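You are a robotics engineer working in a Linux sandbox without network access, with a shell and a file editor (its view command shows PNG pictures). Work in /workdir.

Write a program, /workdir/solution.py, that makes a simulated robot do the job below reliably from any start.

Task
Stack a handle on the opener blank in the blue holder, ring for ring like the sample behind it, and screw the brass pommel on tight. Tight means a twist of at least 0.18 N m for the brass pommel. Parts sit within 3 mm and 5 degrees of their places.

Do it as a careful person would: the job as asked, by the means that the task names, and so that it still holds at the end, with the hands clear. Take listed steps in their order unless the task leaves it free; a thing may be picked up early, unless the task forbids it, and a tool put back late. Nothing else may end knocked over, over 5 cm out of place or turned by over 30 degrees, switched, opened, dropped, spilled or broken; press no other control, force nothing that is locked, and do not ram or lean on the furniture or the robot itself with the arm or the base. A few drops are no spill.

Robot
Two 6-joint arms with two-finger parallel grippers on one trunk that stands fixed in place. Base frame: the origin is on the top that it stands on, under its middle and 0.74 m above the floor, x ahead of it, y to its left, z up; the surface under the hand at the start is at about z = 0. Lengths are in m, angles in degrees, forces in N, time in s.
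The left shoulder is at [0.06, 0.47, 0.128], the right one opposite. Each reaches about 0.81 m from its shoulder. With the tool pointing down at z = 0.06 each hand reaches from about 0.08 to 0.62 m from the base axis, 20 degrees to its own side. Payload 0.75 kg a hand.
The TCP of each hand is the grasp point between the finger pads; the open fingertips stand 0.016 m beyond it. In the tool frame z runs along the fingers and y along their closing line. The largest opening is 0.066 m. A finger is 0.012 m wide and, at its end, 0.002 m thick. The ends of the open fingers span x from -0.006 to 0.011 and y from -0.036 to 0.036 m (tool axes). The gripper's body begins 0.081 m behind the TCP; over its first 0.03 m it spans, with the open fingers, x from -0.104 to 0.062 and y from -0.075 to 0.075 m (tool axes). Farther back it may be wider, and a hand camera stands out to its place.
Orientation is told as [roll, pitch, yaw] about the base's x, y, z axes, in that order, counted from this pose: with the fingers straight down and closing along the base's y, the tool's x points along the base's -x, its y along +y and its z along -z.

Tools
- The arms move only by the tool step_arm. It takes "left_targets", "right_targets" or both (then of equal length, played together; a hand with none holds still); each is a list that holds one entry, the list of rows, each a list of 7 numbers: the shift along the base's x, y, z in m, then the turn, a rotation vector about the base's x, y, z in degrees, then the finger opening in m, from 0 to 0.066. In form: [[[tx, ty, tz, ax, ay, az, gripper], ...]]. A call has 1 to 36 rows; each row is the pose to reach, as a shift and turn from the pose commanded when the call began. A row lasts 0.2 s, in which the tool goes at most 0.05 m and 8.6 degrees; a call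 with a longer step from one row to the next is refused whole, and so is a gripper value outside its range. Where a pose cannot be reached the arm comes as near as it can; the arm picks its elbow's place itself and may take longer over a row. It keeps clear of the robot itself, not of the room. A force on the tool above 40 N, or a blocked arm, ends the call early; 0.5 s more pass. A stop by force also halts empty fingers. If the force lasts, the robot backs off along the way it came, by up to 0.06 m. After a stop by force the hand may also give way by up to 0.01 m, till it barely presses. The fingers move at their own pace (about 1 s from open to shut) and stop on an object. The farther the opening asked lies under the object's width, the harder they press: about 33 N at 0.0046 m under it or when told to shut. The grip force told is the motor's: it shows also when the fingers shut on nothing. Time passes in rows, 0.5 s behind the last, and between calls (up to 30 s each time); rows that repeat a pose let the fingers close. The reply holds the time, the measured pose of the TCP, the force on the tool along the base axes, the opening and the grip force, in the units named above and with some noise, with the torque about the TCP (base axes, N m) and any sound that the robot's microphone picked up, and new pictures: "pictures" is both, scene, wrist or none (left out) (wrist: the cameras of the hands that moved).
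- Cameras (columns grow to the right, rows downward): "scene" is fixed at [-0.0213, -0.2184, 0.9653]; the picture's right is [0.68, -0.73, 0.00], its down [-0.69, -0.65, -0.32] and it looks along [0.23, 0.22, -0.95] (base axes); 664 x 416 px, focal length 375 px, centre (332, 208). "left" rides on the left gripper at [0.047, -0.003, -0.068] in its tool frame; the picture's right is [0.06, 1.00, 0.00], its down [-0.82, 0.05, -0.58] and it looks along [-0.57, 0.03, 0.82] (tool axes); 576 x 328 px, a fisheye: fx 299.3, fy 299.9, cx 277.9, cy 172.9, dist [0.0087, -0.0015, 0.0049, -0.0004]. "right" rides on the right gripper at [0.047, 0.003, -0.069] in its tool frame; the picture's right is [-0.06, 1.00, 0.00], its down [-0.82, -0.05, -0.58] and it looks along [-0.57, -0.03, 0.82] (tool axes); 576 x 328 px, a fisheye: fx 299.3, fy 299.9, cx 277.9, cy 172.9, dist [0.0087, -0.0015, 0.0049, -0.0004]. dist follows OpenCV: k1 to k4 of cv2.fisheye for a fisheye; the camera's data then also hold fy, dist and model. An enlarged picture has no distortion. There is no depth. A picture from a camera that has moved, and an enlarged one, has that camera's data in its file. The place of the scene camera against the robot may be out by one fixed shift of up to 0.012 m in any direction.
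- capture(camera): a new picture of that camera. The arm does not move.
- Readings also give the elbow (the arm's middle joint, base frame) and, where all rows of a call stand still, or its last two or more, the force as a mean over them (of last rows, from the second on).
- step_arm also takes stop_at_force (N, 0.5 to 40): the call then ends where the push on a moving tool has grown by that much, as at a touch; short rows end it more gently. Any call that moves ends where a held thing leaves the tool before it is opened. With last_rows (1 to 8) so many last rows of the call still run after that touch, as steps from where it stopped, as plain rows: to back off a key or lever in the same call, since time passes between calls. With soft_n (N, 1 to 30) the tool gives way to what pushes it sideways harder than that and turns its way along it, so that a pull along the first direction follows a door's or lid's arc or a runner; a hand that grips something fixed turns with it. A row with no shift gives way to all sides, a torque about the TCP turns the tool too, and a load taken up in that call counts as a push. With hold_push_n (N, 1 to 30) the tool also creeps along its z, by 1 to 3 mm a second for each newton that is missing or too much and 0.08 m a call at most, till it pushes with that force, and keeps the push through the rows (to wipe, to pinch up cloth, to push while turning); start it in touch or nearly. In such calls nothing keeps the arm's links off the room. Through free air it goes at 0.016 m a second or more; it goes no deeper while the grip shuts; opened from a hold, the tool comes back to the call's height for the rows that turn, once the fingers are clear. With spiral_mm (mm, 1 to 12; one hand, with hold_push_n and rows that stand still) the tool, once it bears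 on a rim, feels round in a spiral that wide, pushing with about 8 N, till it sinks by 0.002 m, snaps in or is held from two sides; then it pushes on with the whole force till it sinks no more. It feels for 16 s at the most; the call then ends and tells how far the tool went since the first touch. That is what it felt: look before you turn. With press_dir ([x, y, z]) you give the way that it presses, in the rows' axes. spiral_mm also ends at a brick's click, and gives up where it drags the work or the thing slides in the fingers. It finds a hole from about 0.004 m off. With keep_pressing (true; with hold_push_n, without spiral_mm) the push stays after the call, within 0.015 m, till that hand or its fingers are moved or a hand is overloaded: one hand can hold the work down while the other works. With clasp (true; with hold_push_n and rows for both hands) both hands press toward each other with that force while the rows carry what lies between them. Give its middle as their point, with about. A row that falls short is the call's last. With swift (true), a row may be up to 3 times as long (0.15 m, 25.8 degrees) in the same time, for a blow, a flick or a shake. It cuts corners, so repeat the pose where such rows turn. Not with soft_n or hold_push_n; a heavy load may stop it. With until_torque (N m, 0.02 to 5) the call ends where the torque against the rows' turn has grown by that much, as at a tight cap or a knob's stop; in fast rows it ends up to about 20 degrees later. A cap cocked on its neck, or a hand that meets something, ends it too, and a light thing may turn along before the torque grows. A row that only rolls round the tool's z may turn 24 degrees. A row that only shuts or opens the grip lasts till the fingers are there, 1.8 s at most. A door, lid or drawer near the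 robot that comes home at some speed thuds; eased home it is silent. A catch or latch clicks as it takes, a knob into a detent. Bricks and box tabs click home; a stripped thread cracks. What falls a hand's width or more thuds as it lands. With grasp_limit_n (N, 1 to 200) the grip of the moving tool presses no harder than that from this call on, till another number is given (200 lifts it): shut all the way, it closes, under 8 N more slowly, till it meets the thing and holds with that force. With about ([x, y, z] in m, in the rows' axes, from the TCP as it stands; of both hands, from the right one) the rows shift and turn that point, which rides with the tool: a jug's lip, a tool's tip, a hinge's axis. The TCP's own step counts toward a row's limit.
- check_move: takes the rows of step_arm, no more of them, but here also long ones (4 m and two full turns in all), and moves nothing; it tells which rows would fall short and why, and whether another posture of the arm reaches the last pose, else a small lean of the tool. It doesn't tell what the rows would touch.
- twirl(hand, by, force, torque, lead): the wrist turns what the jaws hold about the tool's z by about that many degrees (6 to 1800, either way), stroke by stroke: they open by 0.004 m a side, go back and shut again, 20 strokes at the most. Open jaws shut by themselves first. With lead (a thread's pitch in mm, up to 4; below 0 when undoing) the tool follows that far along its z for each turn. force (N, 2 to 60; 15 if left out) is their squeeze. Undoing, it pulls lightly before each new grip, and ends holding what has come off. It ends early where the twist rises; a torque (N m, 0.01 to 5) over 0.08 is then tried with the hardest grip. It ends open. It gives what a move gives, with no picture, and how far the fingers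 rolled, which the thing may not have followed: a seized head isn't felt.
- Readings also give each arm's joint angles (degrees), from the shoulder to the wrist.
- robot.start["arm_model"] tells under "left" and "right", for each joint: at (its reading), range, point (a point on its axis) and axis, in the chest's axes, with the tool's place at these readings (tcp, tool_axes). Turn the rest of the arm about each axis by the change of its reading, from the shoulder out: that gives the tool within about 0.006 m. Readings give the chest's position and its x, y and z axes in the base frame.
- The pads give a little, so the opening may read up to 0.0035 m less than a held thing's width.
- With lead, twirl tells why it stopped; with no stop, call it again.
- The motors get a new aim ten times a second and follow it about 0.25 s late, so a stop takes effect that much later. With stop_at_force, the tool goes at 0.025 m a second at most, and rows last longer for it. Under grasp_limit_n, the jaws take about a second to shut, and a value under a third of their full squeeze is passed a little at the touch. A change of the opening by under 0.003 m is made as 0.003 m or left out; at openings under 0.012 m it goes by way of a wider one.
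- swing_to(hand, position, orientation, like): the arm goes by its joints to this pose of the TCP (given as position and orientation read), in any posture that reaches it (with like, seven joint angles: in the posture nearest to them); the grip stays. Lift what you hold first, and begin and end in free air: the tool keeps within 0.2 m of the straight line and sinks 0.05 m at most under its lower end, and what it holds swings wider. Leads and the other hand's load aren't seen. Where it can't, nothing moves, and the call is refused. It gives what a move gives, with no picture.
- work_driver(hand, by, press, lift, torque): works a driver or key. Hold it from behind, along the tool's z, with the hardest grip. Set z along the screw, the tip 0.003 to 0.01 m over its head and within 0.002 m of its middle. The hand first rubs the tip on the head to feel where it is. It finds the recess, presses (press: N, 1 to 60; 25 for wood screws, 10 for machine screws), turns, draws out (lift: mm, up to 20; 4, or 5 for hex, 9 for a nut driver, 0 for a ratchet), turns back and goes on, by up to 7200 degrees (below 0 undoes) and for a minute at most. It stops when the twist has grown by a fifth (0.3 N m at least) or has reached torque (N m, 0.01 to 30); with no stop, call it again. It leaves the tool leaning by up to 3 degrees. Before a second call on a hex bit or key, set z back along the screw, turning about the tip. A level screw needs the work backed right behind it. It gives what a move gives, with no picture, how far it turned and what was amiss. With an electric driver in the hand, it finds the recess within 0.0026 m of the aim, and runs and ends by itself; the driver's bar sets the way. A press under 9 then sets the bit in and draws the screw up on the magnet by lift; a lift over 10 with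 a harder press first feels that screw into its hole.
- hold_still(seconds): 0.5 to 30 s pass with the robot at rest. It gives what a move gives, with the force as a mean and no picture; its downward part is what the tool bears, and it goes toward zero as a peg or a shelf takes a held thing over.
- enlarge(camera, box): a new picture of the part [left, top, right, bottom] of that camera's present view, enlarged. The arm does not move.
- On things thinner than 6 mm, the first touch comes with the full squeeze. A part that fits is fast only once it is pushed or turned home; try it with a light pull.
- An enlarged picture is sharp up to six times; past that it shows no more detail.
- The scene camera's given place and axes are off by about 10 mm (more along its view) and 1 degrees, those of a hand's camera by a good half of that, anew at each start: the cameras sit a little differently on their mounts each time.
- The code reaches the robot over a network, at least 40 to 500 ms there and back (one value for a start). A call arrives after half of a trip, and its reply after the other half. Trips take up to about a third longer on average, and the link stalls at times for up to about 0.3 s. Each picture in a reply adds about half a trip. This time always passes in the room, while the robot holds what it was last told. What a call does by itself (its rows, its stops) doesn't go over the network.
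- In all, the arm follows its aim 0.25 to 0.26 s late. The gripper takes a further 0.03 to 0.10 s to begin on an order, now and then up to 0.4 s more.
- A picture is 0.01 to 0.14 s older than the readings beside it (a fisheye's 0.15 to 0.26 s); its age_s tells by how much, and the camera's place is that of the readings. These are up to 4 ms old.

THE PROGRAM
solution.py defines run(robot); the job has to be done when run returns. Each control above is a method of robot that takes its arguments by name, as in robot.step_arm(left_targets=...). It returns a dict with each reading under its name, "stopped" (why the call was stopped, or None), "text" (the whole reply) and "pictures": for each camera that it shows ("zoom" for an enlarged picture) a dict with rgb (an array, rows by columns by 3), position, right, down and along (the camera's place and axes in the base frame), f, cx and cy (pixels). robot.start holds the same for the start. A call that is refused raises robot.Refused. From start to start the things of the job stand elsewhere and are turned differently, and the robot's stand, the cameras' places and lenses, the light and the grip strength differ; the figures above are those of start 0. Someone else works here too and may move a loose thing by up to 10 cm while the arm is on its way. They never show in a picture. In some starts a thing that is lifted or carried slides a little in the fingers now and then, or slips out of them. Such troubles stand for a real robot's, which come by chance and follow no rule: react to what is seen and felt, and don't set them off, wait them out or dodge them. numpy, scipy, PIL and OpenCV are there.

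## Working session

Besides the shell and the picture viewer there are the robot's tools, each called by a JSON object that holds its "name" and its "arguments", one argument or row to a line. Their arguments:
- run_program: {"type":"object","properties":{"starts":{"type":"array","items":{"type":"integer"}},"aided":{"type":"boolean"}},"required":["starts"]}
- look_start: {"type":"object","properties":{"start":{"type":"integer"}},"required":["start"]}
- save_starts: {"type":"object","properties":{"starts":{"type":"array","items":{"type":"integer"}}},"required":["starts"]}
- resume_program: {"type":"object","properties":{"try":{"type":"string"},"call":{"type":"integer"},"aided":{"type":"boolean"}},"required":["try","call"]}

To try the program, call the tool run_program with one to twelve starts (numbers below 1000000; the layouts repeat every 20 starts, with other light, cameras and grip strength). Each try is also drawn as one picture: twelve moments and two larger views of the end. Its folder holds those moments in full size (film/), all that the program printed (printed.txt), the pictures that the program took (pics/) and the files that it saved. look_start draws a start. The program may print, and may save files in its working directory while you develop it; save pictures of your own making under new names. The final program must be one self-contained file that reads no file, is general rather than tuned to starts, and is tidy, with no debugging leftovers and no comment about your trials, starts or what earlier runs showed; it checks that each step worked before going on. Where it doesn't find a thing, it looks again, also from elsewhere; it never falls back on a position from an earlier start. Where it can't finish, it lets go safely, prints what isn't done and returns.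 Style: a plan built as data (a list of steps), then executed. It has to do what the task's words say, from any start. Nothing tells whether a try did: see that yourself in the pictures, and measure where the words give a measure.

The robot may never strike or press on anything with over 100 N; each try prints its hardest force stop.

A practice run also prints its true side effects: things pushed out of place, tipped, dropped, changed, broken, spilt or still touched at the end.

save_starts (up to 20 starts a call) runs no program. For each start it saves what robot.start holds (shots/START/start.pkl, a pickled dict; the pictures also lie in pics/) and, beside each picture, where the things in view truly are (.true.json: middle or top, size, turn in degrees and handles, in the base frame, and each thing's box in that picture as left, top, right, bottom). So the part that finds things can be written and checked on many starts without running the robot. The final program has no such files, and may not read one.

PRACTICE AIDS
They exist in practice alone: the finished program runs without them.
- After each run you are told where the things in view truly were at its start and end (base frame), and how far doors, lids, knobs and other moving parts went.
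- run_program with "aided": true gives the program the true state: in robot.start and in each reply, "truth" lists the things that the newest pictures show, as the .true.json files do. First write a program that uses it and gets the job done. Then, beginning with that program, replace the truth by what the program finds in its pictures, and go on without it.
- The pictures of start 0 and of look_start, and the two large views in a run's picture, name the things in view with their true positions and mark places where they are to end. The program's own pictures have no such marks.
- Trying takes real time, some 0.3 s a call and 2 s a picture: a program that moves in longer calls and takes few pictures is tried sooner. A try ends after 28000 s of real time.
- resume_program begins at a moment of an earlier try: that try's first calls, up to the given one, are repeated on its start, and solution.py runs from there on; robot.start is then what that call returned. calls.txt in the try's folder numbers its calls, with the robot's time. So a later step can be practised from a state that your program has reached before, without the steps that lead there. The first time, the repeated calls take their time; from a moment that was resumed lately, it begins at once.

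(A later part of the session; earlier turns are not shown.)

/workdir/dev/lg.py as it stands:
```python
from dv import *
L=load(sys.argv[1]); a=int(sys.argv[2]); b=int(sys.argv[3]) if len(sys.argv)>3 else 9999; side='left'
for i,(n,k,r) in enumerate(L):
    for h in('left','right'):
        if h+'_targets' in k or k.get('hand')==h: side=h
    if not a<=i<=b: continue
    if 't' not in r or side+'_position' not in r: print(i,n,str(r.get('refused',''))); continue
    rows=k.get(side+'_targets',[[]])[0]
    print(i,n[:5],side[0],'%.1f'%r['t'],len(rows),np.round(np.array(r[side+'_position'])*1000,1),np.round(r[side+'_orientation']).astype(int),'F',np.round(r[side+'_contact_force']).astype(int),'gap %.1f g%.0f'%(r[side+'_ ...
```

```bash
cd /workdir; cat src/p8*.py
```

```text
# ---------------------------------------------------------------- looking round

@dataclass
class Sighting:
    """A fixture's pose in a hand camera's frame, with the weight of its six coordinates."""
    arm: Arm
    q: np.ndarray
    fixture: Fixture
    relative: tuple
    weight: np.ndarray


class Survey:
    """Moves the arms clear of what is known, looks, and keeps the bench and the arms' errors up to date."""

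    def __init__(self, robot):
        self.robot = robot
        self.arms = [Arm(robot, side) for side in ("left", "right")]
        self.bench = Bench([arm.told.shoulder for arm in self.arms])
        self.scene_level = table_level(View(robot.start["pictures"]["scene"]))
        self.sightings = []
        self.last_seen = {}
        self.misses = 0
        self.errors = np.zeros((2, len(Arm.ERROR_SPREAD)))

    def ways(self, arm, goal):
        """Rows of joint angles that lead to a goal: the short ways first, then those that swerve to the front."""
        heights = (0, 0.08, 0.14, 0.2, 0.255, 0.29) if self.sightings else (0.3,)
        ends = [np.unique([arm.lifted(q, height) for height in heights], axis=0) for q in (arm.q, goal)]
        for swerve in (0, 0.25, 0.5):
            ways = []
            for first, last in product(*ends):
                middle = (first + last) / 2
                middle[0] -= swerve * np.sign(middle[0])
                bends = [arm.q, first, middle, last, goal]
                ways.append(arm.paced(np.vstack([np.linspace(a, b, 20) for a, b in zip(bends, bends[1:])]), 0.04))
            yield from sorted(ways, key=len)

    def travel(self, arm, goal, opening=None, hold=1):
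        """Take an arm to these joint angles by the shortest way that clears everything."""
        for other in self.arms:
            if other is not arm and goal is not arm.home:
                self.park(other)
        arm.opening = arm.opening if opening is None else opening
        obstacles, gap = self.bench.obstacles(), max(arm.gap, arm.opening)
        best = None
        for way in self.ways(arm, goal):
            fine = np.vstack([arm.q, *(np.linspace(a, b, 4)[1:] for a, b in zip([arm.q, *way], way))])
            room = clearance(arm.body(fine, gap, arm.load), obstacles)
            gone = np.r_[0, np.cumsum(np.linalg.norm(np.diff(arm.linkage.forward(fine)[0], axis=0), axis=1))]
            wanted = np.minimum(room[0] + 0.15 * gone, room[-1] + 0.15 * (gone[-1] - gone)).clip(max=0.025)
            lack = (wanted - room).max()
            if best is None or lack < best[0]:
                best = lack, way
            if lack < 0.002:
                break
        if best[0] > 0.015:
            raise Setback(f"the {arm.side} arm has no free way")
        arm.play(best[1], hold)
        if np.abs(arm.q - goal).max() > np.radians(12):
            raise Setback(f"the {arm.side} arm fell short of its goal")

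    def park(self, arm):
        if not arm.parked:
            self.travel(arm, arm.home, hold=0)

    def viewpoint(self, arm, point, distance, yaws, tilts=(0, -10, 10, 20, 30)):
        """Joint angles that show a point above the open fingertips, or None."""
        obstacles = self.bench.obstacles()
        sight = arm.mount[0] + distance * arm.mount[1] @ unit(np.array([0, -0.17, 1]))
        for yaw, tilt in product(yaws, tilts):
            axes = attitude(yaw, tilt)
            q = arm.linkage.inverse((point - axes @ sight, axes))
            if arm.can_take(q) and clearance(arm.body(q, WIDE_OPEN), obstacles)[0] > 0.035:
                return q
        return None

    def nearest_arms(self, point):
        return sorted(self.arms, key=lambda arm: norm(point - arm.told.shoulder))

    def overlook(self, arm, point, distance=0.38, turned=0, half_width=160):
        """A wide picture of a point from above, or None where the arm can't show it."""
        yaws = arm.bearing(point) + turned + np.array([0, 20, -20, 45, -45])
        q = self.viewpoint(arm, point, distance, yaws)
        if q is None:
            return None
        self.travel(arm, q, WIDE_OPEN, hold=2)
        return arm.look(point, half_width)

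    def scene(self):
        for arm in self.arms:
            self.park(arm)
        return View(self.robot.capture(camera="scene")["pictures"]["scene"])

    def sight(self, arm, view, fixture, near=None):
        """Find a fixture in a hand's picture, and from it the arm's errors and the picture's pose; or None."""
        poses = find_fixture(view, arm.level, fixture, 2)
        poses = [pose for pose in poses if near is None or norm(pose[0] - near[0]) < 0.12]
        if not poses:
            return None
        sight = unit(poses[0][0] - view.pose[0])
        starts = [view.align(fixture.outline, nudged(poses[0], np.r_[depth * sight, 0, 0, yaw]), 0.012)
                  for depth, yaw in product((-0.016, -0.008, 0, 0.008, 0.016), (-0.05, 0, 0.05))]
        fit = max((view.fit(fixture.outline, pose, [0.01] * 3 + [0.04] * 3)
                   for pose, _ in sorted(starts, key=lambda start: -start[1])[:3]), key=lambda fit: fit.support)
        if fit.support < 0.35 or fit.seen < 0.5:
            return None
        lever = np.eye(6)
        lever[:3, 3:] = np.cross(np.eye(3), fit.pose[0] - view.pose[0]).T
        spread = (np.linalg.inv(0.1 * fit.information + np.eye(6))
                  + lever @ np.diag(np.square([0.0007] * 3 + [0.002] * 3)) @ lever.T)
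        if fixture is not HOLDER:
            spread += np.diag([1, 1, 0, 0, 0, 1])
        relative = compose(invert(view.pose), fit.pose)
        self.sightings.append(Sighting(arm, arm.q, fixture, relative, np.linalg.cholesky(np.linalg.inv(spread)).T))
        self.calibrate()
        position, axes = compose(arm.camera, relative)
        pose = standing(*position[:2], np.radians(heading(axes[:, 0])))
        view.pose = compose(pose, invert(relative))
        return pose

    def calibrate(self):
        """Choose the arms' errors so that all fixtures stand level on the table and the holder in one place."""
        def residuals(flat):
            errors = flat.reshape(self.errors.shape)
            models = {arm: arm.with_errors(own * Arm.ERROR_SPREAD) for arm, own in zip(self.arms, errors)}
            poses = [compose(compose(models[s.arm][0].forward(s.q), models[s.arm][1]), s.relative) for s in self.sightings]
            holders = [pose for pose, s in zip(poses, self.sightings) if s.fixture is HOLDER]
            rows = [flat]
            for pose, s in zip(poses, self.sightings):
                same = holders if s.fixture is HOLDER else [pose]
                x, y, _ = np.mean([other[0] for other in same], axis=0)
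                facing = sum(other[1][:, 0] * np.sign(other[1][:, 0] @ pose[1][:, 0]) for other in same)
                rows.append(s.weight @ difference(pose, standing(x, y, np.radians(heading(facing)))))
            return np.concatenate(rows)

        solution = least_squares(residuals, self.errors.ravel(), loss="soft_l1", f_scale=2.5, max_nfev=8, ftol=1e-3)
        self.errors = solution.x.reshape(self.errors.shape)
        for arm, own in zip(self.arms, self.errors):
            arm.linkage, arm.mount = arm.with_errors(own * Arm.ERROR_SPREAD)

    def sweep(self, first):
        """Wide pictures from either hand: of these points, then of the whole table."""
        others = [np.array([x, y, 0]) for x, y in product((0.25, 0.42, 0.1), (0, 0.22, -0.22))]
        for point in [*first, *others]:
            for arm in self.nearest_arms(point):
                view = self.overlook(arm, point, 0.42)
                if view is not None:
                    yield arm, view
                    break

    def seat_cameras(self):
        for arm in self.arms:
            if not arm.seat_camera(View(self.robot.start["pictures"][arm.side])):
                self.travel(arm, arm.lifted(arm.home + [0.4 * np.sign(-arm.told.shoulder[1]), 0, 0, 0, 0, 0], 0.3), WIDE_OPEN, 2)
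                if not arm.seat_camera(View(self.robot.capture(camera=arm.side)["pictures"][arm.side])):
                    raise Setback(f"the {arm.side} camera doesn't show its fingers")
            arm.anchor()

    def find_fixtures(self):
        """Place the boards, the holder and the sample roughly."""
        bench = self.bench

        def search(view, level):
            for pose in find_fixture(view, level, BOARD, 2):
                if len(bench.boards) < 2 and all(norm(pose[0] - board[0]) > 0.15 for board in bench.boards):
                    bench.boards.append(pose)
            bench.holder = bench.holder or next(iter(find_fixture(view, level, HOLDER)), None)
            if bench.holder is not None and bench.sample is None:
                behind = [pose for pose in find_fixture(view, level, SAMPLE, 3) if pose[0][0] > bench.holder[0][0]]
                bench.sample = next(iter(behind), None)
            return len(bench.boards) == 2 and bench.holder is not None and bench.sample is not None

        if search(self.scene(), self.scene_level):
            return
        between = [np.mean([board[0] for board in bench.boards], axis=0)] if bench.boards else []
        if not any(search(view, arm.level) for arm, view in self.sweep(between)):
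            raise Setback("the boards, the holder and the sample aren't all to be seen")

    def note_parts(self, arm, view, point, sought=None):
        """Bring the list of parts up to date with a hand's picture; one kind is sought any way up."""
        bench, within = self.bench, 0.2
        bench.cover(view)
        earlier = list(bench.parts)
        for spot in spot_parts(view, arm.level, np.array([point[:2] - within, point[:2] + within]), 0.021):
            part = identify(view, arm.level, spot, bench)
            if part is not None:
                part.pose = on_sight(view, part.pose[0], bench.resting_height(part.kind, part.pose[0])), part.pose[1]
            elif sought is not None:
                fit, doubt = fit_any_way_up(view, arm.level, sought, spot, 0.008)
                part = Part(sought, fit.pose, {**dict.fromkeys(HEIGHT, 40.0), sought: doubt}) if doubt < 13 else None
            if part is not None:
                bench.note(part)
        for part in [part for part in earlier if part in bench.parts]:
            round_it = view.project(part.pose[0] + lattice((-0.018, 0.018), (-0.018, 0.018), [0]))
            if view.shows(round_it).all() and np.abs(part.pose[0] - point)[:2].max() < within - 0.015:
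                bench.parts.remove(part)

    def look_round(self, point, distance, turned, sought):
        """Look anew at what is round a point."""
        bench = self.bench
        for arm in self.nearest_arms(point):
            view = self.overlook(arm, point, distance, turned)
            if view is not None:
                for index, board in enumerate(bench.boards):
                    if norm(board[0] - point) < 0.12:
                        bench.boards[index] = self.sight(arm, view, BOARD, board) or board
                self.note_parts(arm, view, point, sought)
                return

    def survey_board(self, index, arm, distance, turned):
        board = self.bench.boards[index]
        view = self.overlook(arm, board[0], distance, turned)
        pose = view and self.sight(arm, view, BOARD, board)
        if pose is None:
            return False
        self.bench.boards[index], arm.level = pose, table_level(view)
        self.note_parts(arm, view, pose[0])
        return True

    def survey_holder(self, arm, turned):
        bench = self.bench
        view = self.overlook(arm, bench.holder[0], 0.38, turned, 70)
        pose = view and self.sight(arm, view, HOLDER, bench.holder)
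        if pose is None:
            return False
        bench.holder = pose
        return True

    def survey_with(self, side):
        """Show an arm its board from two sides, and the holder."""
        arm = next(arm for arm in self.arms if arm.side == side)
        index = int(np.argmin([norm(board[0] - arm.told.shoulder) for board in self.bench.boards]))
        for look, ways in ((lambda way: self.survey_board(index, arm, *way), [(0.38, -35), (0.42, 0), (0.38, 60)]),
                           (lambda way: self.survey_holder(arm, way), [0, 50, -50]),
                           (lambda way: self.survey_board(index, arm, *way), [(0.29, 35), (0.35, 35), (0.38, -60)])):
            if not any(map(look, ways)):
                raise Setback(f"the {side} hand's camera doesn't find its board or the holder")

    def face(self, foot, yaw_for):
        """An arm and its picture of the upright handle at this place, or None twice."""
        middle = foot + 0.125 * UP
        for arm in self.nearest_arms(middle):
            q = self.viewpoint(arm, middle, 0.26, yaw_for(arm) + np.array([0, 15, -15, 30, -30]), (30, 20, 10))
            if q is not None:
                self.travel(arm, q, WIDE_OPEN, hold=2)
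                return arm, arm.look(middle, 135)
        return None, None
```

```bash
cd /workdir; cat src/p9*.py
```

```text
# ---------------------------------------------------------------- taking parts up

RING_TILTS = (20, 26, 32, 38, 45, 54, 63)
RING_TURNS = (0, 15, -15, 30, -30, 50, -50, 90, -90)
POMMEL_TURNS = (145, 130, 115, 90, 60, 30, 0, -45, -90)
BACK_OFF = 0.035


@dataclass
class Grasp:
    cost: float
    arm: Arm
    part: Part
    pose: tuple
    opening: float

    @property
    def hover(self):
        return shifted(self.pose, -BACK_OFF * self.pose[1][:, 2])


@lru_cache
def holds(kind, tilt):
    """Ways to have a part between the pads with the tool tilted against its axis: cost, and its middle."""
    half = HEIGHT[kind] / 2
    flank = np.linspace(-half, 0.001 if kind == POMMEL else half, 21)
    ways = []
    for across, deep in product((0.004, 0.007) if tilt else (0.0015,), np.arange(0.003, 0.0225, 0.001)):
        x, z = across - flank * np.sin(np.radians(tilt)), deep - flank * np.cos(np.radians(tilt))
        low, high, _ = finger_section(FINGERTIP - z)
        touch = ((z < FINGERTIP) & (x > low) & (x < high)).mean() * np.ptp(flank)
        overhang = (FINGERTIP - deep) * np.cos(np.radians(tilt)) - half
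        if touch > 0.0028 and overhang < (0.006 if tilt else -0.002):
            cost = (2 * (1 - touch / np.ptp(flank)) + 60 * max(0, overhang - 0.002)
                    + 0.3 * (across > 0.005) + max(0, abs(tilt) - RING_TILTS[0]) / 12)
            ways.append((cost, np.array([across, 0, deep])))
    return ways


def upright(load, yaw):
    """The tool's attitude, at this heading, that stands a held part upright."""
    axes = attitude(yaw, 0)
    return swing(axes @ load.axis, UP) @ axes


def underside(load):
    return load.pose[0] - load.axis * HEIGHT[load.kind] / 2


def is_square(load):
    """Whether a held part can be turned on the rod, if it has to be, by rolling the tool."""
    return load.kind != POMMEL or degrees_between(load.axis, -UP) < 4


def carrying(load, axes, point):
    """The tool's pose that has the middle of the held part's underside at this point."""
    return point - axes @ underside(load), axes


class Hands(Survey):
    """Finds parts, takes them up and sets them down."""

    def rod_end(self, arm):
        """Where the rod's end is by this arm's reckoning."""
        return self.bench.tip if arm.rod_drift is None else self.bench.tip + arm.rod_drift

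    def rod_approach(self, arm, load, elbows=(50, 38, 24)):
        """The heading at which an arm best brings a load to the rod, and where it hovers to see both; or None."""
        obstacles, tip = self.bench.obstacles(), self.rod_end(arm)
        turns = POMMEL_TURNS if load.kind == POMMEL else RING_TURNS
        turns = turns[self.misses % 3:] + turns[:self.misses % 3]
        above, margin = (0.027, 0.028) if arm.rod_drift is None else (0.017, 0.023)
        for elbow, turned in product(np.radians(elbows), turns):
            yaw = arm.bearing(tip) + turned
            axes = upright(load, yaw)
            eye = axes @ (arm.mount[0] - underside(load))
            aside = max(0, margin - above * (norm(eye[:2]) - RADIUS) / max(eye[2], 0.01))
            hover = carrying(load, axes, tip + above * UP - aside * unit(eye * [1, 1, 0]))
            q = np.array([arm.linkage.inverse(pose) for pose in (hover, carrying(load, axes, tip + 0.004 * UP))])
            if arm.can_take(q).all() and q[:, 2].min() > elbow and clearance(arm.body(q[0], 0.03), obstacles)[0] > 0.008:
                return yaw, hover
        return None

    def rod_tilts(self, kind):
        """For each arm, the tilts of the tool with which it can bring such a part to the rod, with reach to spare."""
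        for elbow in (52, 42, 30, 24):
            tilts = {arm: [tilt for tilt in ((0,) if kind == POMMEL else RING_TILTS) if self.rod_approach(
                arm, Part(kind, (np.array([0.002, 0, 0.01]), attitude(0, tilt).T)), [elbow])] for arm in self.arms}
            if any(tilts.values()):
                return tilts
        raise Setback(f"neither hand can bring a {kind} to the rod")

    def best_grasp(self, arm, part, tilts):
        """The cheapest grasp of a part that the arm can take without touching anything else, or None."""
        centre = part.pose[0]
        first_yaw = arm.bearing(centre) if part.level else heading(part.axis)
        axes = [part.axis] if part.level or part.kind == POMMEL else [part.axis, -part.axis]
        options = []
        for axis, yaw, tilt in product(axes, first_yaw + np.arange(0, 360, 12), tilts):
            frame = swing(UP, axis) @ attitude(yaw, tilt)
            awkward = abs((heading(-frame[:, 0]) - arm.bearing(centre) + 180) % 360 - 180) / 100
            awkward += 1.5 * sum(np.sum(frame * failed) > 2.8 for failed in part.failed_attitudes)
            if frame[2, 2] < -0.5:
                options += [(cost + awkward + dearer, centre - frame @ middle, frame, opening)
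                            for cost, middle in holds(part.kind, tilt) for dearer, opening in ((0, 0.042), (0.4, 0.034))]
        options.sort(key=lambda option: option[0])
        obstacles, best = self.bench.obstacles(without=part), None
        for first in range(0, len(options), 120):
            if best is not None and best.cost < options[first][0] + 0.1:
                break
            costs, positions, frames, openings = map(np.array, zip(*options[first:first + 120]))
            q, q_mid, q_hover = (arm.linkage.inverse((positions - back * frames[..., 2], frames))
                                 for back in (0, 0.012, BACK_OFF))
            for opening in np.unique(openings):
                rows = np.flatnonzero((openings == opening) & arm.can_take(q) & arm.can_take(q_hover))
                if len(rows):
                    room = np.min([clearance(arm.body(at[rows], gap), obstacles) - spare for at, gap, spare in (
                        (q, opening, 0), (q, 2 * RADIUS, 0), (q_mid, opening, 0), (q_hover, opening, 0.004))], axis=0)
                    total = np.where(room > 0, costs[rows] + 500 * np.maximum(0, 0.0033 - room), np.inf)
                    k = rows[total.argmin()]
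                    if total.min() < (np.inf if best is None else best.cost):
                        best = Grasp(total.min(), arm, part, (positions[k], frames[k]), opening)
        return best

    def choose(self, kind, arms, tilts_for):
        """The best grasp of any known part of this kind, or None."""
        best = None
        pairs = [(arm, part) for arm in arms for part in self.bench.parts if part.kind == kind]
        for arm, part in sorted(pairs, key=lambda pair: self.detour(*pair)):
            if best is None or self.detour(arm, part) + 0.5 < best[0]:
                grasp = self.best_grasp(arm, part, tilts_for(arm))
                if grasp is not None and (best is None or grasp.cost + self.detour(arm, part) < best[0]):
                    best = grasp.cost + self.detour(arm, part), grasp

    def detour(self, arm, part):
        """What speaks against this arm's taking this part, other than the grasp itself."""
        far = max(0, norm(part.pose[0] - arm.told.shoulder) - 0.4)
        return 10 * far + 0.5 * arm.parked + 0.1 * max(0, part.doubt[part.kind]) + len(part.failed_attitudes)

    def inspect(self, arm, part):
        """Look at a part from close by; return it as it lies, and how far the arm is out there."""
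        bench, kind = self.bench, part.kind
        view = arm.look(part.pose[0], 105)
        bench.cover(view)
        bench.parts.remove(part)
        area = np.array([part.pose[0][:2] - 0.05, part.pose[0][:2] + 0.05])
        spots = sorted(spot_parts(view, arm.level, area, part.top), key=lambda spot: norm(spot - part.pose[0]))
        others = (identify(view, arm.level, spot, bench) for spot in spots[:3])
        found = next((other for other in others if other and (other.kind == kind or bench.note(other))), None)
        found = settle_pose(view, arm.level, found or part, found is not None)
        if found is None:
            self.last_seen[kind] = part.pose[0]
            raise Setback(f"the {kind} isn't where it was")
        drift = found.pose[0] - part.pose[0]
        if not (found.level and part.level and norm(drift) < 0.017):
            rise = found.pose[0][2] - bench.resting_height(kind, found.pose[0])
            drift = rise * UP if found.level and abs(rise) < 0.005 else arm.drift * UP
        found.pose, found.failed_attitudes, arm.drift = shifted(found.pose, -drift), part.failed_attitudes, drift
        bench.parts.append(found)
        return found

    def pick(self, grasp, tilts):
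        """Take a part up, after a close look at it."""
        arm, part = grasp.arm, grasp.part
        for _ in range(4):
            self.travel(arm, arm.linkage.inverse(grasp.hover), grasp.opening)
            part = self.inspect(arm, part)
            grasp = self.best_grasp(arm, part, tilts)
            if grasp is None:
                raise Setback(f"the {part.kind} can't be reached as it lies")
            grasp.pose = shifted(grasp.pose, arm.drift)
            change = difference(grasp.hover, arm.tool)
            if norm(change[:3]) < 0.016 and norm(change[3:]) < np.radians(15):
                break
        else:
            raise Setback(f"the {part.kind} doesn't keep its place")
        seen = shifted(part.pose, arm.drift)
        middle, near = place(invert(grasp.pose), seen[0]), shifted(grasp.pose, 0.002 * UP)
        arm.opening, self.last_seen[part.kind] = grasp.opening, part.pose[0]
        try:
            arm.slide(shifted(grasp.pose, -0.018 * grasp.pose[1][:, 2]), near, step=0.009)
            if not arm.settle(near, middle, 0.0015, 0.0012):
                raise Setback(f"the fingers didn't get down to the {part.kind}")
            arm.steer(grasp.pose, middle)
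            arm.jaws(0, grasp_limit_n=FULL_GRIP)
            if not 0.021 < arm.gap < 0.028:
                raise Setback(f"the fingers didn't close on the {part.kind}")
        except Setback:
            arm.jaws(grasp.opening)
            arm.slide(grasp.hover)
            raise
        position, axes = compose(invert(arm.tool), seen)
        axis = axes[:, 2] * (1 if part.kind == POMMEL else -np.sign(axes[2, 2]))
        arm.load = Part(part.kind, (position * [1, 0, 1], swing(UP, unit(axis * [1, 0, 1]))), part.doubt)
        self.bench.parts.remove(part)
        arm.slide(shifted(arm.tool, 0.03 * UP), step=0.01)

    def search(self, kind, thorough):
        """Look for a part: round where one last was and, if thorough, all over the table."""
        bench = self.bench
        centre = self.last_seen.pop(kind, bench.holder[0]) * [1, 1, 0]
        looks = [(centre, 0.3, -30), (centre, 0.4, 40)]
        if thorough:
            places = sorted(lattice((0.05, 0.25, 0.45), (-0.36, -0.12, 0.12, 0.36), [0]), key=lambda at: norm(at - centre))
            looks += [(point, 0.38, 0) for point in places]
        known = sum(part.kind == kind for part in bench.parts)
        for point, distance, turned in looks:
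            self.look_round(point, distance, turned, kind)
            if sum(part.kind == kind for part in bench.parts) > known:
                return

    def take_up(self, kind, arms, tilts_for):
        """Have one of these arms hold a part of this kind, and return that arm."""
        if kind in self.last_seen:
            self.search(kind, thorough=False)
        if all(part.kind != kind for part in self.bench.parts):
            self.search(kind, thorough=True)
        grasp = self.choose(kind, arms, tilts_for)
        if grasp is None:
            return None
        try:
            self.pick(grasp, tilts_for(grasp.arm))
        except Setback:
            grasp.part.failed_attitudes.append(grasp.pose[1])
            raise
        del self.last_seen[kind]
        return grasp.arm

    def free_place(self, arm, takers):
        """The tool's pose that stands the held part on a free piece of table within these arms' reach."""
        obstacles, load = self.bench.obstacles(), arm.load
        points = lattice(np.arange(0.08, 0.5, 0.02), np.arange(-0.4, 0.41, 0.02), [0])
        room = clearance((points[:, None] + 0.002 * UP, np.zeros(1)), obstacles[1:])
        stretch = np.max([outside(np.linalg.norm(points - one.told.shoulder, axis=1), 0.3, 0.42) for one in (arm, *takers)], axis=0)
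        away = np.linalg.norm((points - arm.tool[0])[:, :2], axis=1)
        for point, turned in product(points[np.argsort(stretch + 0.05 * away - 3 * room.clip(max=0.06))[:30]], (0, 40, -40)):
            pose = carrying(load, upright(load, arm.bearing(point) + turned), point)
            q = np.array([arm.linkage.inverse(shifted(pose, height * UP)) for height in (0.005, 0.03)])
            if arm.can_take(q).all() and clearance(arm.body(q, 0.042), obstacles[1:]).min() > 0.012:
                return pose
        raise Setback(f"there is no free place for the {load.kind}")

    def set_down(self, arm, takers=()):
        """Stand the held part upright on the table."""
        pose, load = self.free_place(arm, takers), arm.load
        overhang = max(0, -place(pose, finger_points(arm.gap, 1))[:, 2].min())
        touch = shifted(pose, (overhang + arm.drift[2]) * UP)
        self.travel(arm, arm.linkage.inverse(shifted(touch, 0.03 * UP)))
        arm.slide(shifted(touch, 0.006 * UP), step=0.008)
        arm.slide(shifted(touch, -0.003 * UP), step=0.003)
        centre = place(arm.tool, load.pose[0])
        arm.load = None
        self.bench.parts.append(Part(load.kind, standing(*centre[:2], z=HEIGHT[load.kind] / 2), load.doubt))
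        arm.jaws(0.042)
        arm.slide(shifted(arm.tool, -BACK_OFF * arm.tool[1][:, 2]))

    def fetch(self, kind):
        """Return an arm that holds such a part in a way that it can be put on the rod."""
        for arm in self.arms:
            if arm.load is not None:
                if arm.load.kind == kind and self.fit_for_rod(arm):
                    return arm
                self.set_down(arm)
        tilts = self.rod_tilts(kind)
        able = [arm for arm in self.nearest_arms(self.bench.tip) if tilts[arm]]
        askew = kind == POMMEL and not all(part.level for part in self.bench.parts if part.kind == kind)
        arm = None if askew else self.take_up(kind, able, tilts.get)
        if arm is None:
            helper = self.take_up(kind, self.arms, lambda arm: (0, -20, -40, -55, *RING_TILTS))
            if helper is None:
                self.bench.parts = [part for part in self.bench.parts if part.kind != kind]
                raise Setback(f"no {kind} is found within reach")
            self.set_down(helper, able[:1])
            arm = self.take_up(kind, able, tilts.get)
        if arm is None:
            raise Setback(f"the {kind} can't be taken for the rod")
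        return arm

    def fit_for_rod(self, arm):
        return is_square(arm.load) and self.misses % 4 != 3 and self.rod_approach(arm, arm.load) is not None
```

```bash
cd /workdir; cat src/pa*.py; cat dev/tr.py dev/hyb.py dev/rec.py
```

```text
# ---------------------------------------------------------------- building the handle

TIGHT = 0.28
RUNNING_GRIP = 10
POMMEL_IN_HAND = np.array([0.0018, 0, 0.0098])


class Job(Hands):
    """The steps of the job."""

    def __init__(self, robot):
        super().__init__(robot)
        self.pattern = ()
        self.screwer = None
        self.seated = False

    def read_sample(self):
        """Read the sample's rings from different sides until two readings agree."""
        bench, readings = self.bench, []
        for turned in (0, 25, -25, 45, -45):
            arm, view = self.face(bench.sample[0], lambda arm: heading(bench.sample[1][:, 0]) + turned)
            pose = view and self.sight(arm, view, SAMPLE, bench.sample)
            if pose is not None:
                bench.sample = pose
                kinds = read_handle(view, pose)
                if kinds and kinds in readings:
                    self.pattern = kinds
                    return
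                readings.append(kinds)
        raise Setback("the sample can't be read")

    def measure_load(self, arm, view):
        """Find how the part now lies in the fingers."""
        outline, expected = part_outline(arm.load.kind), compose(arm.tool, arm.load.pose)
        best = None
        for pitch, depth in product((0, 0.2, -0.2, 0.45, -0.45), (0, 0.004, -0.004)):
            start = nudged(expected, np.r_[depth * unit(expected[0] - view.pose[0]), pitch * arm.tool[1][:, 1]])
            fit = view.fit(outline, view.align(outline, start, 0.008)[0], [0.003] * 3 + [0.1] * 3)
            if best is None or fit.support > best.support + 0.02:
                best = fit
            if best.support > 0.6:
                break
        if best.support < 0.3:
            raise Setback(f"the {arm.load.kind} doesn't show in the fingers")
        if arm.load.kind == POMMEL and degrees_between(best.pose[1][:, 2], -arm.tool[1][:, 2]) < 10:
            best = view.fit(outline, (best.pose[0], arm.tool[1] @ TOOL_DOWN), [0.003] * 3 + [0.001] * 3)
        arm.load = replace(arm.load, pose=compose(invert(arm.tool), best.pose))
        view.cover(place(best.pose, outline(place(invert(best.pose), view.pose[0]))[0]), 2)

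    def measure_tip(self, arm, view):
        """Find the rod's end; the blank has some play in its holder."""
        outline, tip = tip_outline(ROD_TOP - self.bench.stack_top), self.rod_end(arm)

        def best(starts, within):
            fits = [view.fit(outline, view.align(outline, (start, np.eye(3)), within)[0], UPRIGHT_SPREAD) for start in starts]
            return max(fits, key=lambda fit: fit.support * min(1, fit.seen + 0.55))

        fit = best(tip + np.outer((0, 0.005, -0.005, 0.01, -0.01), unit(tip - view.pose[0])), 0.012)
        fit = best(fit.pose[0] + np.outer(np.linspace(-0.012, 0.012, 7), UP), 0.002)
        arm.rod_drift = fit.pose[0] - self.bench.tip
        if fit.support < 0.6 or fit.seen < 0.9 or norm(arm.rod_drift) > 0.022:
            arm.rod_drift = None
            raise Setback("the rod's end doesn't show")

    def line_up(self, arm):
        """Bring the held part just over the rod's end; return the tool's attitude there."""
        for look in range(3):
            approach = self.rod_approach(arm, arm.load)
            if approach is None:
                raise Setback(f"the {arm.load.kind} can't be brought to the rod as it is held")
            yaw, hover = approach
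            change = difference(hover, arm.tool)
            if look and norm(change[:3]) < 0.016 and norm(change[3:]) < np.radians(10):
                break
            self.travel(arm, arm.linkage.inverse(hover), hold=2)
            view = arm.look((self.rod_end(arm) + place(arm.tool, arm.load.pose[0])) / 2, 100)
            self.measure_load(arm, view)
            self.measure_tip(arm, view)
        if not is_square(arm.load):
            raise Setback("the pommel has turned in the fingers")
        axes = upright(arm.load, yaw)
        near = carrying(arm.load, axes, self.rod_end(arm) + 0.0045 * UP)
        arm.slide(shifted(near, 0.005 * UP), near, step=0.007)
        if not arm.settle(near, underside(arm.load), 0.0007, 0.002):
            raise Setback(f"the {arm.load.kind} doesn't come to rest over the rod")
        return axes

    def enter(self, arm, depth):
        """Put the held part's hole over the rod's end, this deep."""
        self.misses += 1
        axes, load, tip = self.line_up(arm), arm.load, self.rod_end(arm)
        entered = carrying(load, axes, tip - depth * UP)
        try:
            arm.slide(entered, step=0.004)
            if arm.miss(entered, underside(load))[2] > depth - 0.004:
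                arm.steer(entered, underside(load))
            self.measure_load(arm, arm.look(place(arm.tool, load.pose[0]), 90))
            if (tip - place(arm.tool, underside(arm.load)))[2] < 0.0025 or degrees_between(load.axis, arm.load.axis) > 9:
                raise Setback(f"the {load.kind} caught on the rod's end")
        except Setback:
            arm.slide(shifted(arm.tool, 0.025 * UP), step=0.008)
            raise
        self.misses = 0

    def lower(self, arm):
        """Guide the ring down the rod as far as the fingers may go, let it go and return a picture of the stack."""
        bench, load, axes = self.bench, arm.load, arm.tool[1]
        points = bench.holder[0] + np.arange(bench.stack_top + 0.002, ROD_TOP - 0.006, 0.001)[:, None] * UP
        q = arm.linkage.inverse((points - axes @ underside(load), np.tile(axes, (len(points), 1, 1))))
        barred = ~arm.can_take(q) | (clearance(arm.body(q, 0.022), bench.obstacles()) < 0.002)
        arm.load = None
        if not barred[-1:].all():
            with suppress(Halt):
                lowest = points[np.flatnonzero(barred).max(initial=-1) + 1]
                arm.slide(carrying(load, axes, lowest + arm.rod_drift), step=0.011)
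        arm.jaws(0.04)
        view = arm.look(bench.holder[0] + arm.rod_drift + (bench.stack_top + HEIGHT[load.kind]) * UP, 90)
        arm.slide(shifted(arm.tool, 0.035 * unit(axes[:, 0] * [1, 1, 0]) + 0.012 * UP), step=0.02)
        return view

    def view_handle(self, turned):
        """A picture of the handle from the side, with its pose taken from the holder, and its light; or None twice."""
        holder = self.bench.holder
        arm, view = self.face(holder[0], lambda arm: arm.bearing(holder[0]) + turned)
        pose = view and self.sight(arm, view, HOLDER, holder)
        if pose is None:
            return None, None
        view.pose = shifted(view.pose, holder[0] - pose[0])
        return view, arm.level

    def has_landed(self, kind):
        """Whether a ring that left the fingers at the rod lies on the stack."""
        bench = self.bench
        if kind not in self.last_seen or norm((self.last_seen[kind] - bench.tip)[:2]) > 0.04:
            return False
        views = (self.view_handle(turned) for turned in (0, 40, -40))
        return any(tops_stack(view, level, kind, bench.holder[0] + bench.stack_top * UP) for view, level in views if view)

    def stack(self, kind):
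        """Put a ring on the rod and see that it lies on the stack."""
        bench = self.bench
        if not self.has_landed(kind):
            arm = self.fetch(kind)
            self.enter(arm, 0.006)
            self.last_seen[kind] = bench.tip
            view = self.lower(arm)
            if not tops_stack(view, arm.level, kind, bench.holder[0] + arm.rod_drift + bench.stack_top * UP):
                raise Setback(f"the {kind} doesn't show on the stack")
        del self.last_seen[kind]
        bench.stacked.append(kind)

    def roll_range(self, arm):
        """The last joint's angles between which the hand can turn on the spot."""
        angles = np.radians(np.arange(-165, 166, 15))
        q = np.c_[np.tile(arm.q[:5], (len(angles), 1)), angles]
        obstacles = self.bench.obstacles()
        barred = angles[clearance(arm.body(q, 0.04), obstacles[obstacles[:, -1] > 0.2]) < 0.02]
        return (barred[barred < arm.q[5]].max(initial=-np.pi) + 0.3, barred[barred > arm.q[5]].min(initial=np.pi) - 0.3)

    def start_pommel(self):
        """Set the pommel on the rod and start it on its thread."""
        arm = self.screwer = self.fetch(POMMEL)
        self.enter(arm, 0.007)
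        arm.load = None
        self.stroke(arm, 12)

    def stroke(self, arm, pace_deg):
        """Turn the gripped pommel as far as the wrist goes or till it seats, and let it go."""
        try:
            arm.roll(max(0, self.roll_range(arm)[1] - arm.q[5]), pace_deg, until_torque=0.12)
        except Halt:
            self.seated = True
        arm.jaws(0.04)

    def regrip(self, arm, start, grip):
        """Wind the open hand back, centre it on the pommel and grip."""
        arm.roll(start - arm.q[5], 23)
        outline = part_outline(POMMEL)
        expected = place(arm.tool, POMMEL_IN_HAND), np.eye(3)
        view = arm.look(expected[0], 90)
        starts = [view.align(outline, shifted(expected, depth * unit(expected[0] - view.pose[0])), 0.008)[0]
                  for depth in (0, 0.005, -0.005)]
        fit = max((view.fit(outline, pose, [0.005] * 3 + [0.001] * 3) for pose in starts), key=lambda fit: fit.support)
        if fit.support < 0.4:
            raise Setback("the pommel doesn't show on the rod")
        axes = attitude(heading(-arm.tool[1][:, 0]), 0)
        if not arm.settle((fit.pose[0] - axes @ POMMEL_IN_HAND, axes), POMMEL_IN_HAND, 0.0011, 0.0011):
            raise Setback("the hand doesn't come to rest round the pommel")
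        arm.jaws(0, grasp_limit_n=grip)
        if not 0.023 < arm.gap < 0.028:
            arm.jaws(0.04)
            raise Setback("the fingers didn't close on the pommel")

    def run_down(self):
        arm = self.screwer
        for _ in range(12):
            if self.seated:
                return
            self.regrip(arm, self.roll_range(arm)[0], RUNNING_GRIP)
            self.stroke(arm, 15)
        raise Setback("the pommel doesn't seat")

    def tighten(self):
        """Turn the seated pommel on in small steps until the wrist feels the twist."""
        arm = self.screwer
        self.regrip(arm, min(arm.q[5], self.roll_range(arm)[1] - 2), FULL_GRIP)
        for _ in range(40):
            arm.roll(np.radians(2.5), 3)
            print(f"twist {arm.twist:.2f} j6 {np.degrees(arm.q[5]):.1f} gap {arm.gap:.4f}")
            if arm.twist > TIGHT:
                break
        arm.jaws(0.04)
        arm.look(place(arm.tool, POMMEL_IN_HAND), 90)

    def clear_hands(self):
        for arm in self.arms:
            if arm is self.screwer:
                arm.slide(shifted(arm.tool, 0.025 * UP))
            self.park(arm)

    def compare(self):
        for turned in (0, 40, -40):
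            view, level = self.view_handle(turned)
            print("compare", view and read_handle(view, self.bench.holder) == self.pattern)
        self.clear_hands()

    def recover(self):
        """Take stock after a setback."""
        for arm in self.arms:
            if arm.load is not None and arm.gap < 0.02:
                self.last_seen[arm.load.kind] = arm.tool[0]
                arm.load = None


# ---------------------------------------------------------------- the plan

@dataclass(frozen=True)
class Step:
    aim: str
    action: object
    arguments: tuple = ()
    attempts: int = 3


def looking_plan(job):
    return [
        Step("check the hand cameras", job.seat_cameras),
        Step("find the boards, the holder and the sample", job.find_fixtures),
        Step("look over the left board", job.survey_with, ("left",)),
        Step("look over the right board", job.survey_with, ("right",)),
        Step("read the sample", job.read_sample),
    ]


def building_plan(job):
    rings = job.pattern[:-1]
    return [
        *(Step(f"stack ring {number} ({kind})", job.stack, (kind,), 8) for number, kind in enumerate(rings, 1)),
        Step("start the pommel on the rod", job.start_pommel, attempts=8),
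        Step("screw the pommel down", job.run_down),
        Step("tighten the pommel", job.tighten),
        Step("clear the hands", job.clear_hands),
        Step("compare the handle with the sample", job.compare),
    ]


def execute(job, plan):
    """Do the steps in their order, each as often as it takes and may; return those left undone."""
    for index, step in enumerate(plan):
        for _ in range(step.attempts):
            try:
                step.action(*step.arguments)
                break
            except (Setback, job.robot.Refused) as setback:
                print(f"{step.aim}: {setback}")
                job.recover()
        else:
            return plan[index:]
    return []


def run(robot):
    job = Job(robot)
    undone = execute(job, looking_plan(job)) or execute(job, building_plan(job))
    print("Not done: " + "; ".join(step.aim for step in undone) if undone else "The handle is stacked and tight.")
"""tr.py RUN from to : replay the run's own solution with a trace"""
from dv import *
import types,io,contextlib
def module(run,own=True):
    d=sorted(glob.glob(f'/workdir/runs/{run}*/log.pkl'),key=len)[0][:-8]
    src=open(d+'/solution.py').read() if own else ''.join(open(f).read() for f in sorted(glob.glob('/workdir/src/p*.py')))
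    if 'import pickle as _pk' in src: src=src[:src.index('import pickle as _pk')]
    src=src.replace("    job = Job(robot)","    global job; job = Job(robot)")
    M=types.ModuleType('m'); sys.modules['m']=M; exec(compile(src,d+'/solution.py','exec'),M.__dict__); return M
def mm(v): return np.round(np.array(v)*1000,1)
def wrap(o,n,after=None,before=None):
    f=getattr(o,n)
    def g(*a,**k):
        s=before and before(*a,**k)
        r=f(*a,**k)
        if after: after(r,s,*a,**k)
        return r
    setattr(o,n,g)
def trace(run,a=0,b=9999,own=True,level=2,hook=None):
    M=module(run,own); L=load(run); R=Replay(L[:b+1])
    def P(*x,**k):
        if R.i>=a: print(f'[{R.i} t{next(L[j][2]["t"] for j in range(min(R.i,len(L)-1),-1,-1) if "t" in L[j][2]):.0f}]',*x)
    M.print=lambda *x:P('!!',*x); M.P=P; M.R=R
    if level>1: wrap(M.Arm,'play',lambda r,s,arm,path,*x,**k:P(' play',arm.side[0],len(path),'err',mm(arm.tool[0]-arm.linkage.forward(path[-1])[0]),'dq',np.degrees(arm.q-path[-1]).round(2),'move',np.degrees(path[-1]-s).round(2)),lambda arm,*x,**k:arm.q)
    wrap(M.Arm,'settle',lambda r,s,arm,goal,pt,*x:P('settle',r,mm(arm.miss(goal,pt))))
    wrap(M.Job,'inspect',lambda r,s,J,arm,p:P('inspect',arm.side[0],r.kind,mm(r.pose[0]),'tilt %.0f'%degrees_between(r.axis,UP),'drift',mm(arm.drift)))
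    wrap(M.Job,'pick',None,lambda J,g,t:P('PICK',g.arm.side[0],g.part.kind,mm(g.part.pose[0]),'cost %.2f'%g.cost,'tilt %.0f'%degrees_between(-g.pose[1][:,2],UP),'mid',mm(place(invert(g.pose),g.part.pose[0])),'tilts',t))
    wrap(M.Job,'measure_load',lambda r,s,J,arm,v:P('load',mm(arm.load.pose[0]),arm.load.axis.round(2),'was',mm(s.pose[0]),s.axis.round(2)),lambda J,arm,v:arm.load)
    wrap(M.Job,'measure_tip',lambda r,s,J,*x:P('tip',mm(J.rod_end(x[0]) if hasattr(J,'rod_end') else J.bench.tip)))
    wrap(M.Job,'set_down',None,lambda J,arm,*x:P('SET DOWN',arm.side))
    wrap(M.Job,'search',None,lambda J,*x,**k:P('SEARCH',x,k))
    if hook: hook(M,P)
    try: M.run(R)
    except End as e: print('End',e)
    return M,L
if __name__=='__main__':
    A=sys.argv[2:]; trace(sys.argv[1],int(A[0]) if A else 0,int(A[1]) if A[1:] else 9999,level=int(A[2]) if A[2:] else 2)

import pickle as _pk, traceback as _tb, glob as _gl
class _Rec:
    def __init__(s,r):
        s._r=r; s.Refused=r.Refused; s.i=0
        s.old=_pk.load(open(_gl.glob(f'/workdir/runs/{RESUME[0]}/log.pkl')[0],'rb'))[:RESUME[1]+1]; s.log=list(s.old); s.start=s._fat(s.old[0][2])
    def _fat(s,r):
        r=dict(r); r['pictures']={c:{**p,'rgb':cv2.imdecode(p['png'],1)} for c,p in (r.get('pictures') or {}).items()}; return r
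    def _slim(s,r):
        r=dict(r); r['pictures']={c:{**{k:v for k,v in p.items() if k!='rgb'},'png':cv2.imencode('.png',p['rgb'])[1]} for c,p in (r.get('pictures') or {}).items()}; return r
    def __getattr__(s,n):
        def f(**k):
            s.i+=1
            if s.i<len(s.old):
                if s.old[s.i][0]!=n: raise SystemError(f'replay diverged at {s.i}: {n}')
                if 'refused' in s.old[s.i][2]: raise s.Refused(s.old[s.i][2]['refused'])
                return s._fat(s.old[s.i][2])
            try: r=getattr(s._r,n)(**k)
            except s.Refused as e: s.log.append((n,k,{'refused':str(e)})); raise
            s.log.append((n,k,s._slim(r))); return r
        return f
_run=run
def run(robot):
    r=_Rec(robot)
    try: _run(r)
    except Exception: _tb.print_exc()
    finally: _pk.dump(r.log,open('log.pkl','wb'))

import pickle as _pk, time as _tm, traceback as _tb
class _Rec:
    def __init__(s,r): s._r=r; s.start=r.start; s.Refused=r.Refused; s.log=[('start',{},s._slim(r.start))]
    def _slim(s,r):
        r=dict(r); r['pictures']={c:{**{k:v for k,v in p.items() if k!='rgb'},'png':cv2.imencode('.png',p['rgb'])[1]} for c,p in (r.get('pictures') or {}).items()}; return r
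    def __getattr__(s,n):
        def f(**k):
            try: r=getattr(s._r,n)(**k)
            except s.Refused as e: s.log.append((n,k,{'refused':str(e)})); raise
            s.log.append((n,k,s._slim(r))); return r
        return f
_run=run
def run(robot):
    r=_Rec(robot)
    try: _run(r)
    except Exception: _tb.print_exc()
    finally: _pk.dump(r.log,open('log.pkl','wb'))
```

```bash
cd /workdir; cat runs/018_start1/printed.txt | tail -30; python3 dev/lg.py 018_start1 290 345 2>&1 | cut -c1-260
```

```text
find the boards, the holder and the sample: the boards, the holder and the sample aren't all to be seen
tops brass ferrule 0.9 [-0.3 -1.4  0. ] [39.57  0.55  0.64] 0.0
tops black spacer 0.85 [ 0.2 -1.8 -0.3] [49.76  0.09 -0.69] 0.0
tops red spacer 0.89 [-0.2 -1.3 -0. ] [6.25 0.76 0.26] 4.8
tops white spacer 0.85 [ 0.3 -1.3  0.4] [32.32  0.11  0.28] 9.2
stack ring 5 (leather washer): the leather washer caught on the rod's end
tops leather washer 0.8 [-0.3 -1.1 -0.5] [21.17  0.55 -0.3 ] 3.9
tops leather washer 0.77 [ 0.2 -1.   0.5] [21.75  0.61 -0.76] 43.5
stack ring 6 (leather washer): the leather washer doesn't show on the stack
tops leather washer 0.8 [-0.4  0.9  3.9] [20.13  0.51  0.17] 0.0
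tops copper ring 0.9 [-0.4 -1.2 -0.8] [23.43  0.6   0.67] 0.0
tops maple sleeve 0.9 [-0.2 -0.5 -0.7] [36.12  0.4   0.52] 0.1
tops copper ring 0.86 [ 0.5 -0.4 -0. ] [22.94  0.57  0.5 ] 0.0
tops leather washer 0.87 [-0.2 -0.6 -0.8] [21.37  0.49 -0.12] 0.1
tops leather washer 0.83 [-0.  -0.5 -0.9] [23.07  0.49 -0.29] 3.6
tops white spacer 0.86 [-0.2 -0.2 -0.4] [33.4  0.1  0.3] 7.8
tops blue spacer 0.91 [ 0.5 -0.5 -1.4] [213.55   0.65   0.35] 0.0
tops black spacer 0.86 [ 0.2  0.1 -0.8] [30.88  0.11 -0.9 ] 0.0
screw the pommel down: the pommel doesn't seat
screw the pommel down: the pommel doesn't seat
screw the pommel down: the pommel doesn't seat
Not done: screw the pommel down; tighten the pommel; clear the hands; compare the handle with the sample
290 enlarge 
291 step_ r 483.7 6 [   9.1 -130.8   35.1] [ -2 -20 100] F [ 1 -5  2] gap 42.5 g0  []
292 step_ r 484.6 1 [   9.3 -131.8   34.4] [ -2 -20 100] F [-1  1  3] gap 42.5 g0  []
293 step_ r 485.5 1 [   9.7 -132.1   33.1] [ -2 -20 100] F [-1  3  4] gap 42.5 g0  []
294 step_ r 486.8 1 [  10.  -132.    32.9] [ -2 -20 100] F [0 0 8] gap 25.0 g23  []
295 step_ r 488.4 5 [  11.  -131.2   61.8] [ -2 -20 100] F [ 1  0 -6] gap 25.0 g23  []
296 step_ r 493.8 22 [ 95.2  59.2 220.4] [ -1 -18 135] F [ -2 -13  -6] gap 24.9 g23  []
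297 enlarge 
298 step_ r 496.1 6 [102.3  52.8 207.1] [ -2 -17 135] F [ 2 13  4] gap 24.9 g23  []
299 step_ r 497.8 5 [102.4  52.8 197. ] [ -2 -17 135] F [ 2 13  4] gap 24.9 g23  []
300 enlarge 
301 step_ r 499.4 3 [101.7  52.8 194.3] [ -2 -17 135] F [ 2 13  4] gap 24.9 g23  []
302 step_ r 500.5 1 [101.4  52.7 194.5] [ -2 -17 135] F [ 1  7 -1] gap 39.9 g0  []
303 enlarge 
304 step_ r 502.3 4 [126.6  28.2 205.4] [ -2 -17 135] F [ 1 12  2] gap 39.9 g0  []
305 step_ r 506.1 14 [  77.6 -193.6   64.6] [ -2 -20  89] F [1 0 5] gap 42.9 g0  []
306 enlarge 
307 step_ r 508.5 6 [  74.2 -181.8   35.3] [ -2 -20  89] F [0 1 4] gap 42.9 g0  []
308 step_ r 509.4 1 [  73.9 -182.3   33. ] [ -2 -20  89] F [0 0 4] gap 42.9 g0  []
309 step_ r 510.7 1 [  73.9 -182.7   32.2] [ -2 -20  89] F [ 0 -1  9] gap 25.0 g23  []
310 step_ r 512.6 6 [  75.2 -182.6   61. ] [ -2 -20  89] F [ 0  1 -7] gap 25.0 g23  []
311 step_ r 515.1 9 [205.3   0.7  51.4] [ -2 -20  75] F [-3 -9 -1] gap 25.0 g23  []
312 step_ r 516.8 5 [204.5   2.8  27.7] [ -2 -20  75] F [1 0 2] gap 25.0 g23  []
313 step_ r 518.5 5 [204.1   2.5  18.3] [ -2 -20  75] F [1 2 2] gap 25.0 g24  []
314 step_ r 519.6 1 [204.6   2.2  17.8] [ -2 -20  75] F [1 3 3] gap 42.0 g0  []
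315 step_ r 521.3 5 [200.9  -8.4  50.3] [ -2 -20  75] F [ 2  9 -2] gap 42.0 g0  []
316 step_ r 526.5 22 [ 281.1 -469.3  308. ] [0 0 0] F [6 0 4] gap 42.0 g0  []
317 step_ l 531.2 20 [202.6  -5.9  47.5] [  2   0 -76] F [ 1 -3  3] gap 42.8 g0  []
318 enlarge 
319 step_ l 534.6 10 [205.3  -8.4  19.7] [  2   8 -69] F [ 1 -3  3] gap 42.8 g0  []
320 step_ l 535.4 1 [205.7  -8.   16.9] [  2   8 -69] F [-3 10  0] gap 42.8 g0  []
321 step_ l 536.7 1 [206.6  -9.1  16.1] [  2   8 -69] F [-3 12  0] gap 25.3 g24  []
322 step_ l 538.4 5 [206.9  -8.9  43.2] [  2   8 -69] F [-1  0 -6] gap 25.3 g23  []
323 step_ l 544.3 24 [114.3  61.6 225.7] [-1 -2 44] F [  2 -11   3] gap 25.3 g23  []
324 enlarge 
325 step_ l 546.5 6 [ 99.9  46.4 216.8] [-2 -1 44] F [ 1 -5  2] gap 25.3 g23  []
326 step_ l 547.4 1 [ 99.3  46.  213.7] [-1 -1 44] F [ 0 -1  1] gap 25.3 g23  []
327 step_ l 549.1 5 [100.2  46.5 203.7] [-1 -1 44] F [ 1 -9  6] gap 25.4 g23  []
328 enlarge 
329 step_ l 550.3 1 [100.3  46.6 203.7] [-1 -1 44] F [ 0 -9  7] gap 25.3 g23  []
330 step_ l 551.4 1 [100.6  46.3 203.6] [-2 -1 44] F [ 0 -8  3] gap 40.3 g0  []
331 step_ l 552.3 1 [101.   46.6 203.7] [-2 -1 62] F [ 0 -2  0] gap 40.3 g0  []
332 enlarge 
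333 step_ l 553.5 1 [100.8  47.5 207.8] [-2 -1 62] F [ 0  1 -6] gap 40.3 g0  []
334 step_ l 555.1 1 [100.6  48.1 210.8] [-2 -1 62] F [ 0 -3 -1] gap 25.1 g9  []
335 step_ l 556.0 1 [ 99.9  48.  210.9] [-2 -1 52] F [ 0 -2  0] gap 25.1 g9  []
336 step_ l 557.1 1 [ 99.9  47.9 211.3] [-2 -1 52] F [ 0 -1 -2] gap 40.1 g0  []
337 step_ l 558.0 1 [100.2  47.7 211.5] [-2  0 62] F [ 0 -5  0] gap 40.1 g0  []
338 enlarge 
339 step_ l 559.2 1 [100.1  47.8 209.8] [-2  0 62] F [ 1 -9  3] gap 40.1 g0  []
340 step_ l 560.1 1 [ 99.7  48.1 206.7] [-2 -1 62] F [ 1 -9  4] gap 40.1 g0  []
341 step_ l 561.8 1 [ 99.5  48.3 206.5] [-2 -1 62] F [ 2 -8  3] gap 25.7 g9  []
342 step_ l 562.7 1 [ 99.4  48.4 206.6] [-2 -1 52] F [ 0 -6  1] gap 25.7 g9  []
343 step_ l 563.8 1 [ 99.3  48.6 206.5] [-2 -1 52] F [ 1 -8  3] gap 39.7 g0  []
344 step_ l 564.6 1 [ 99.3  48.8 206.1] [-2 -1 62] F [ 1 -7  2] gap 39.7 g0  []
345 enlarge 
```

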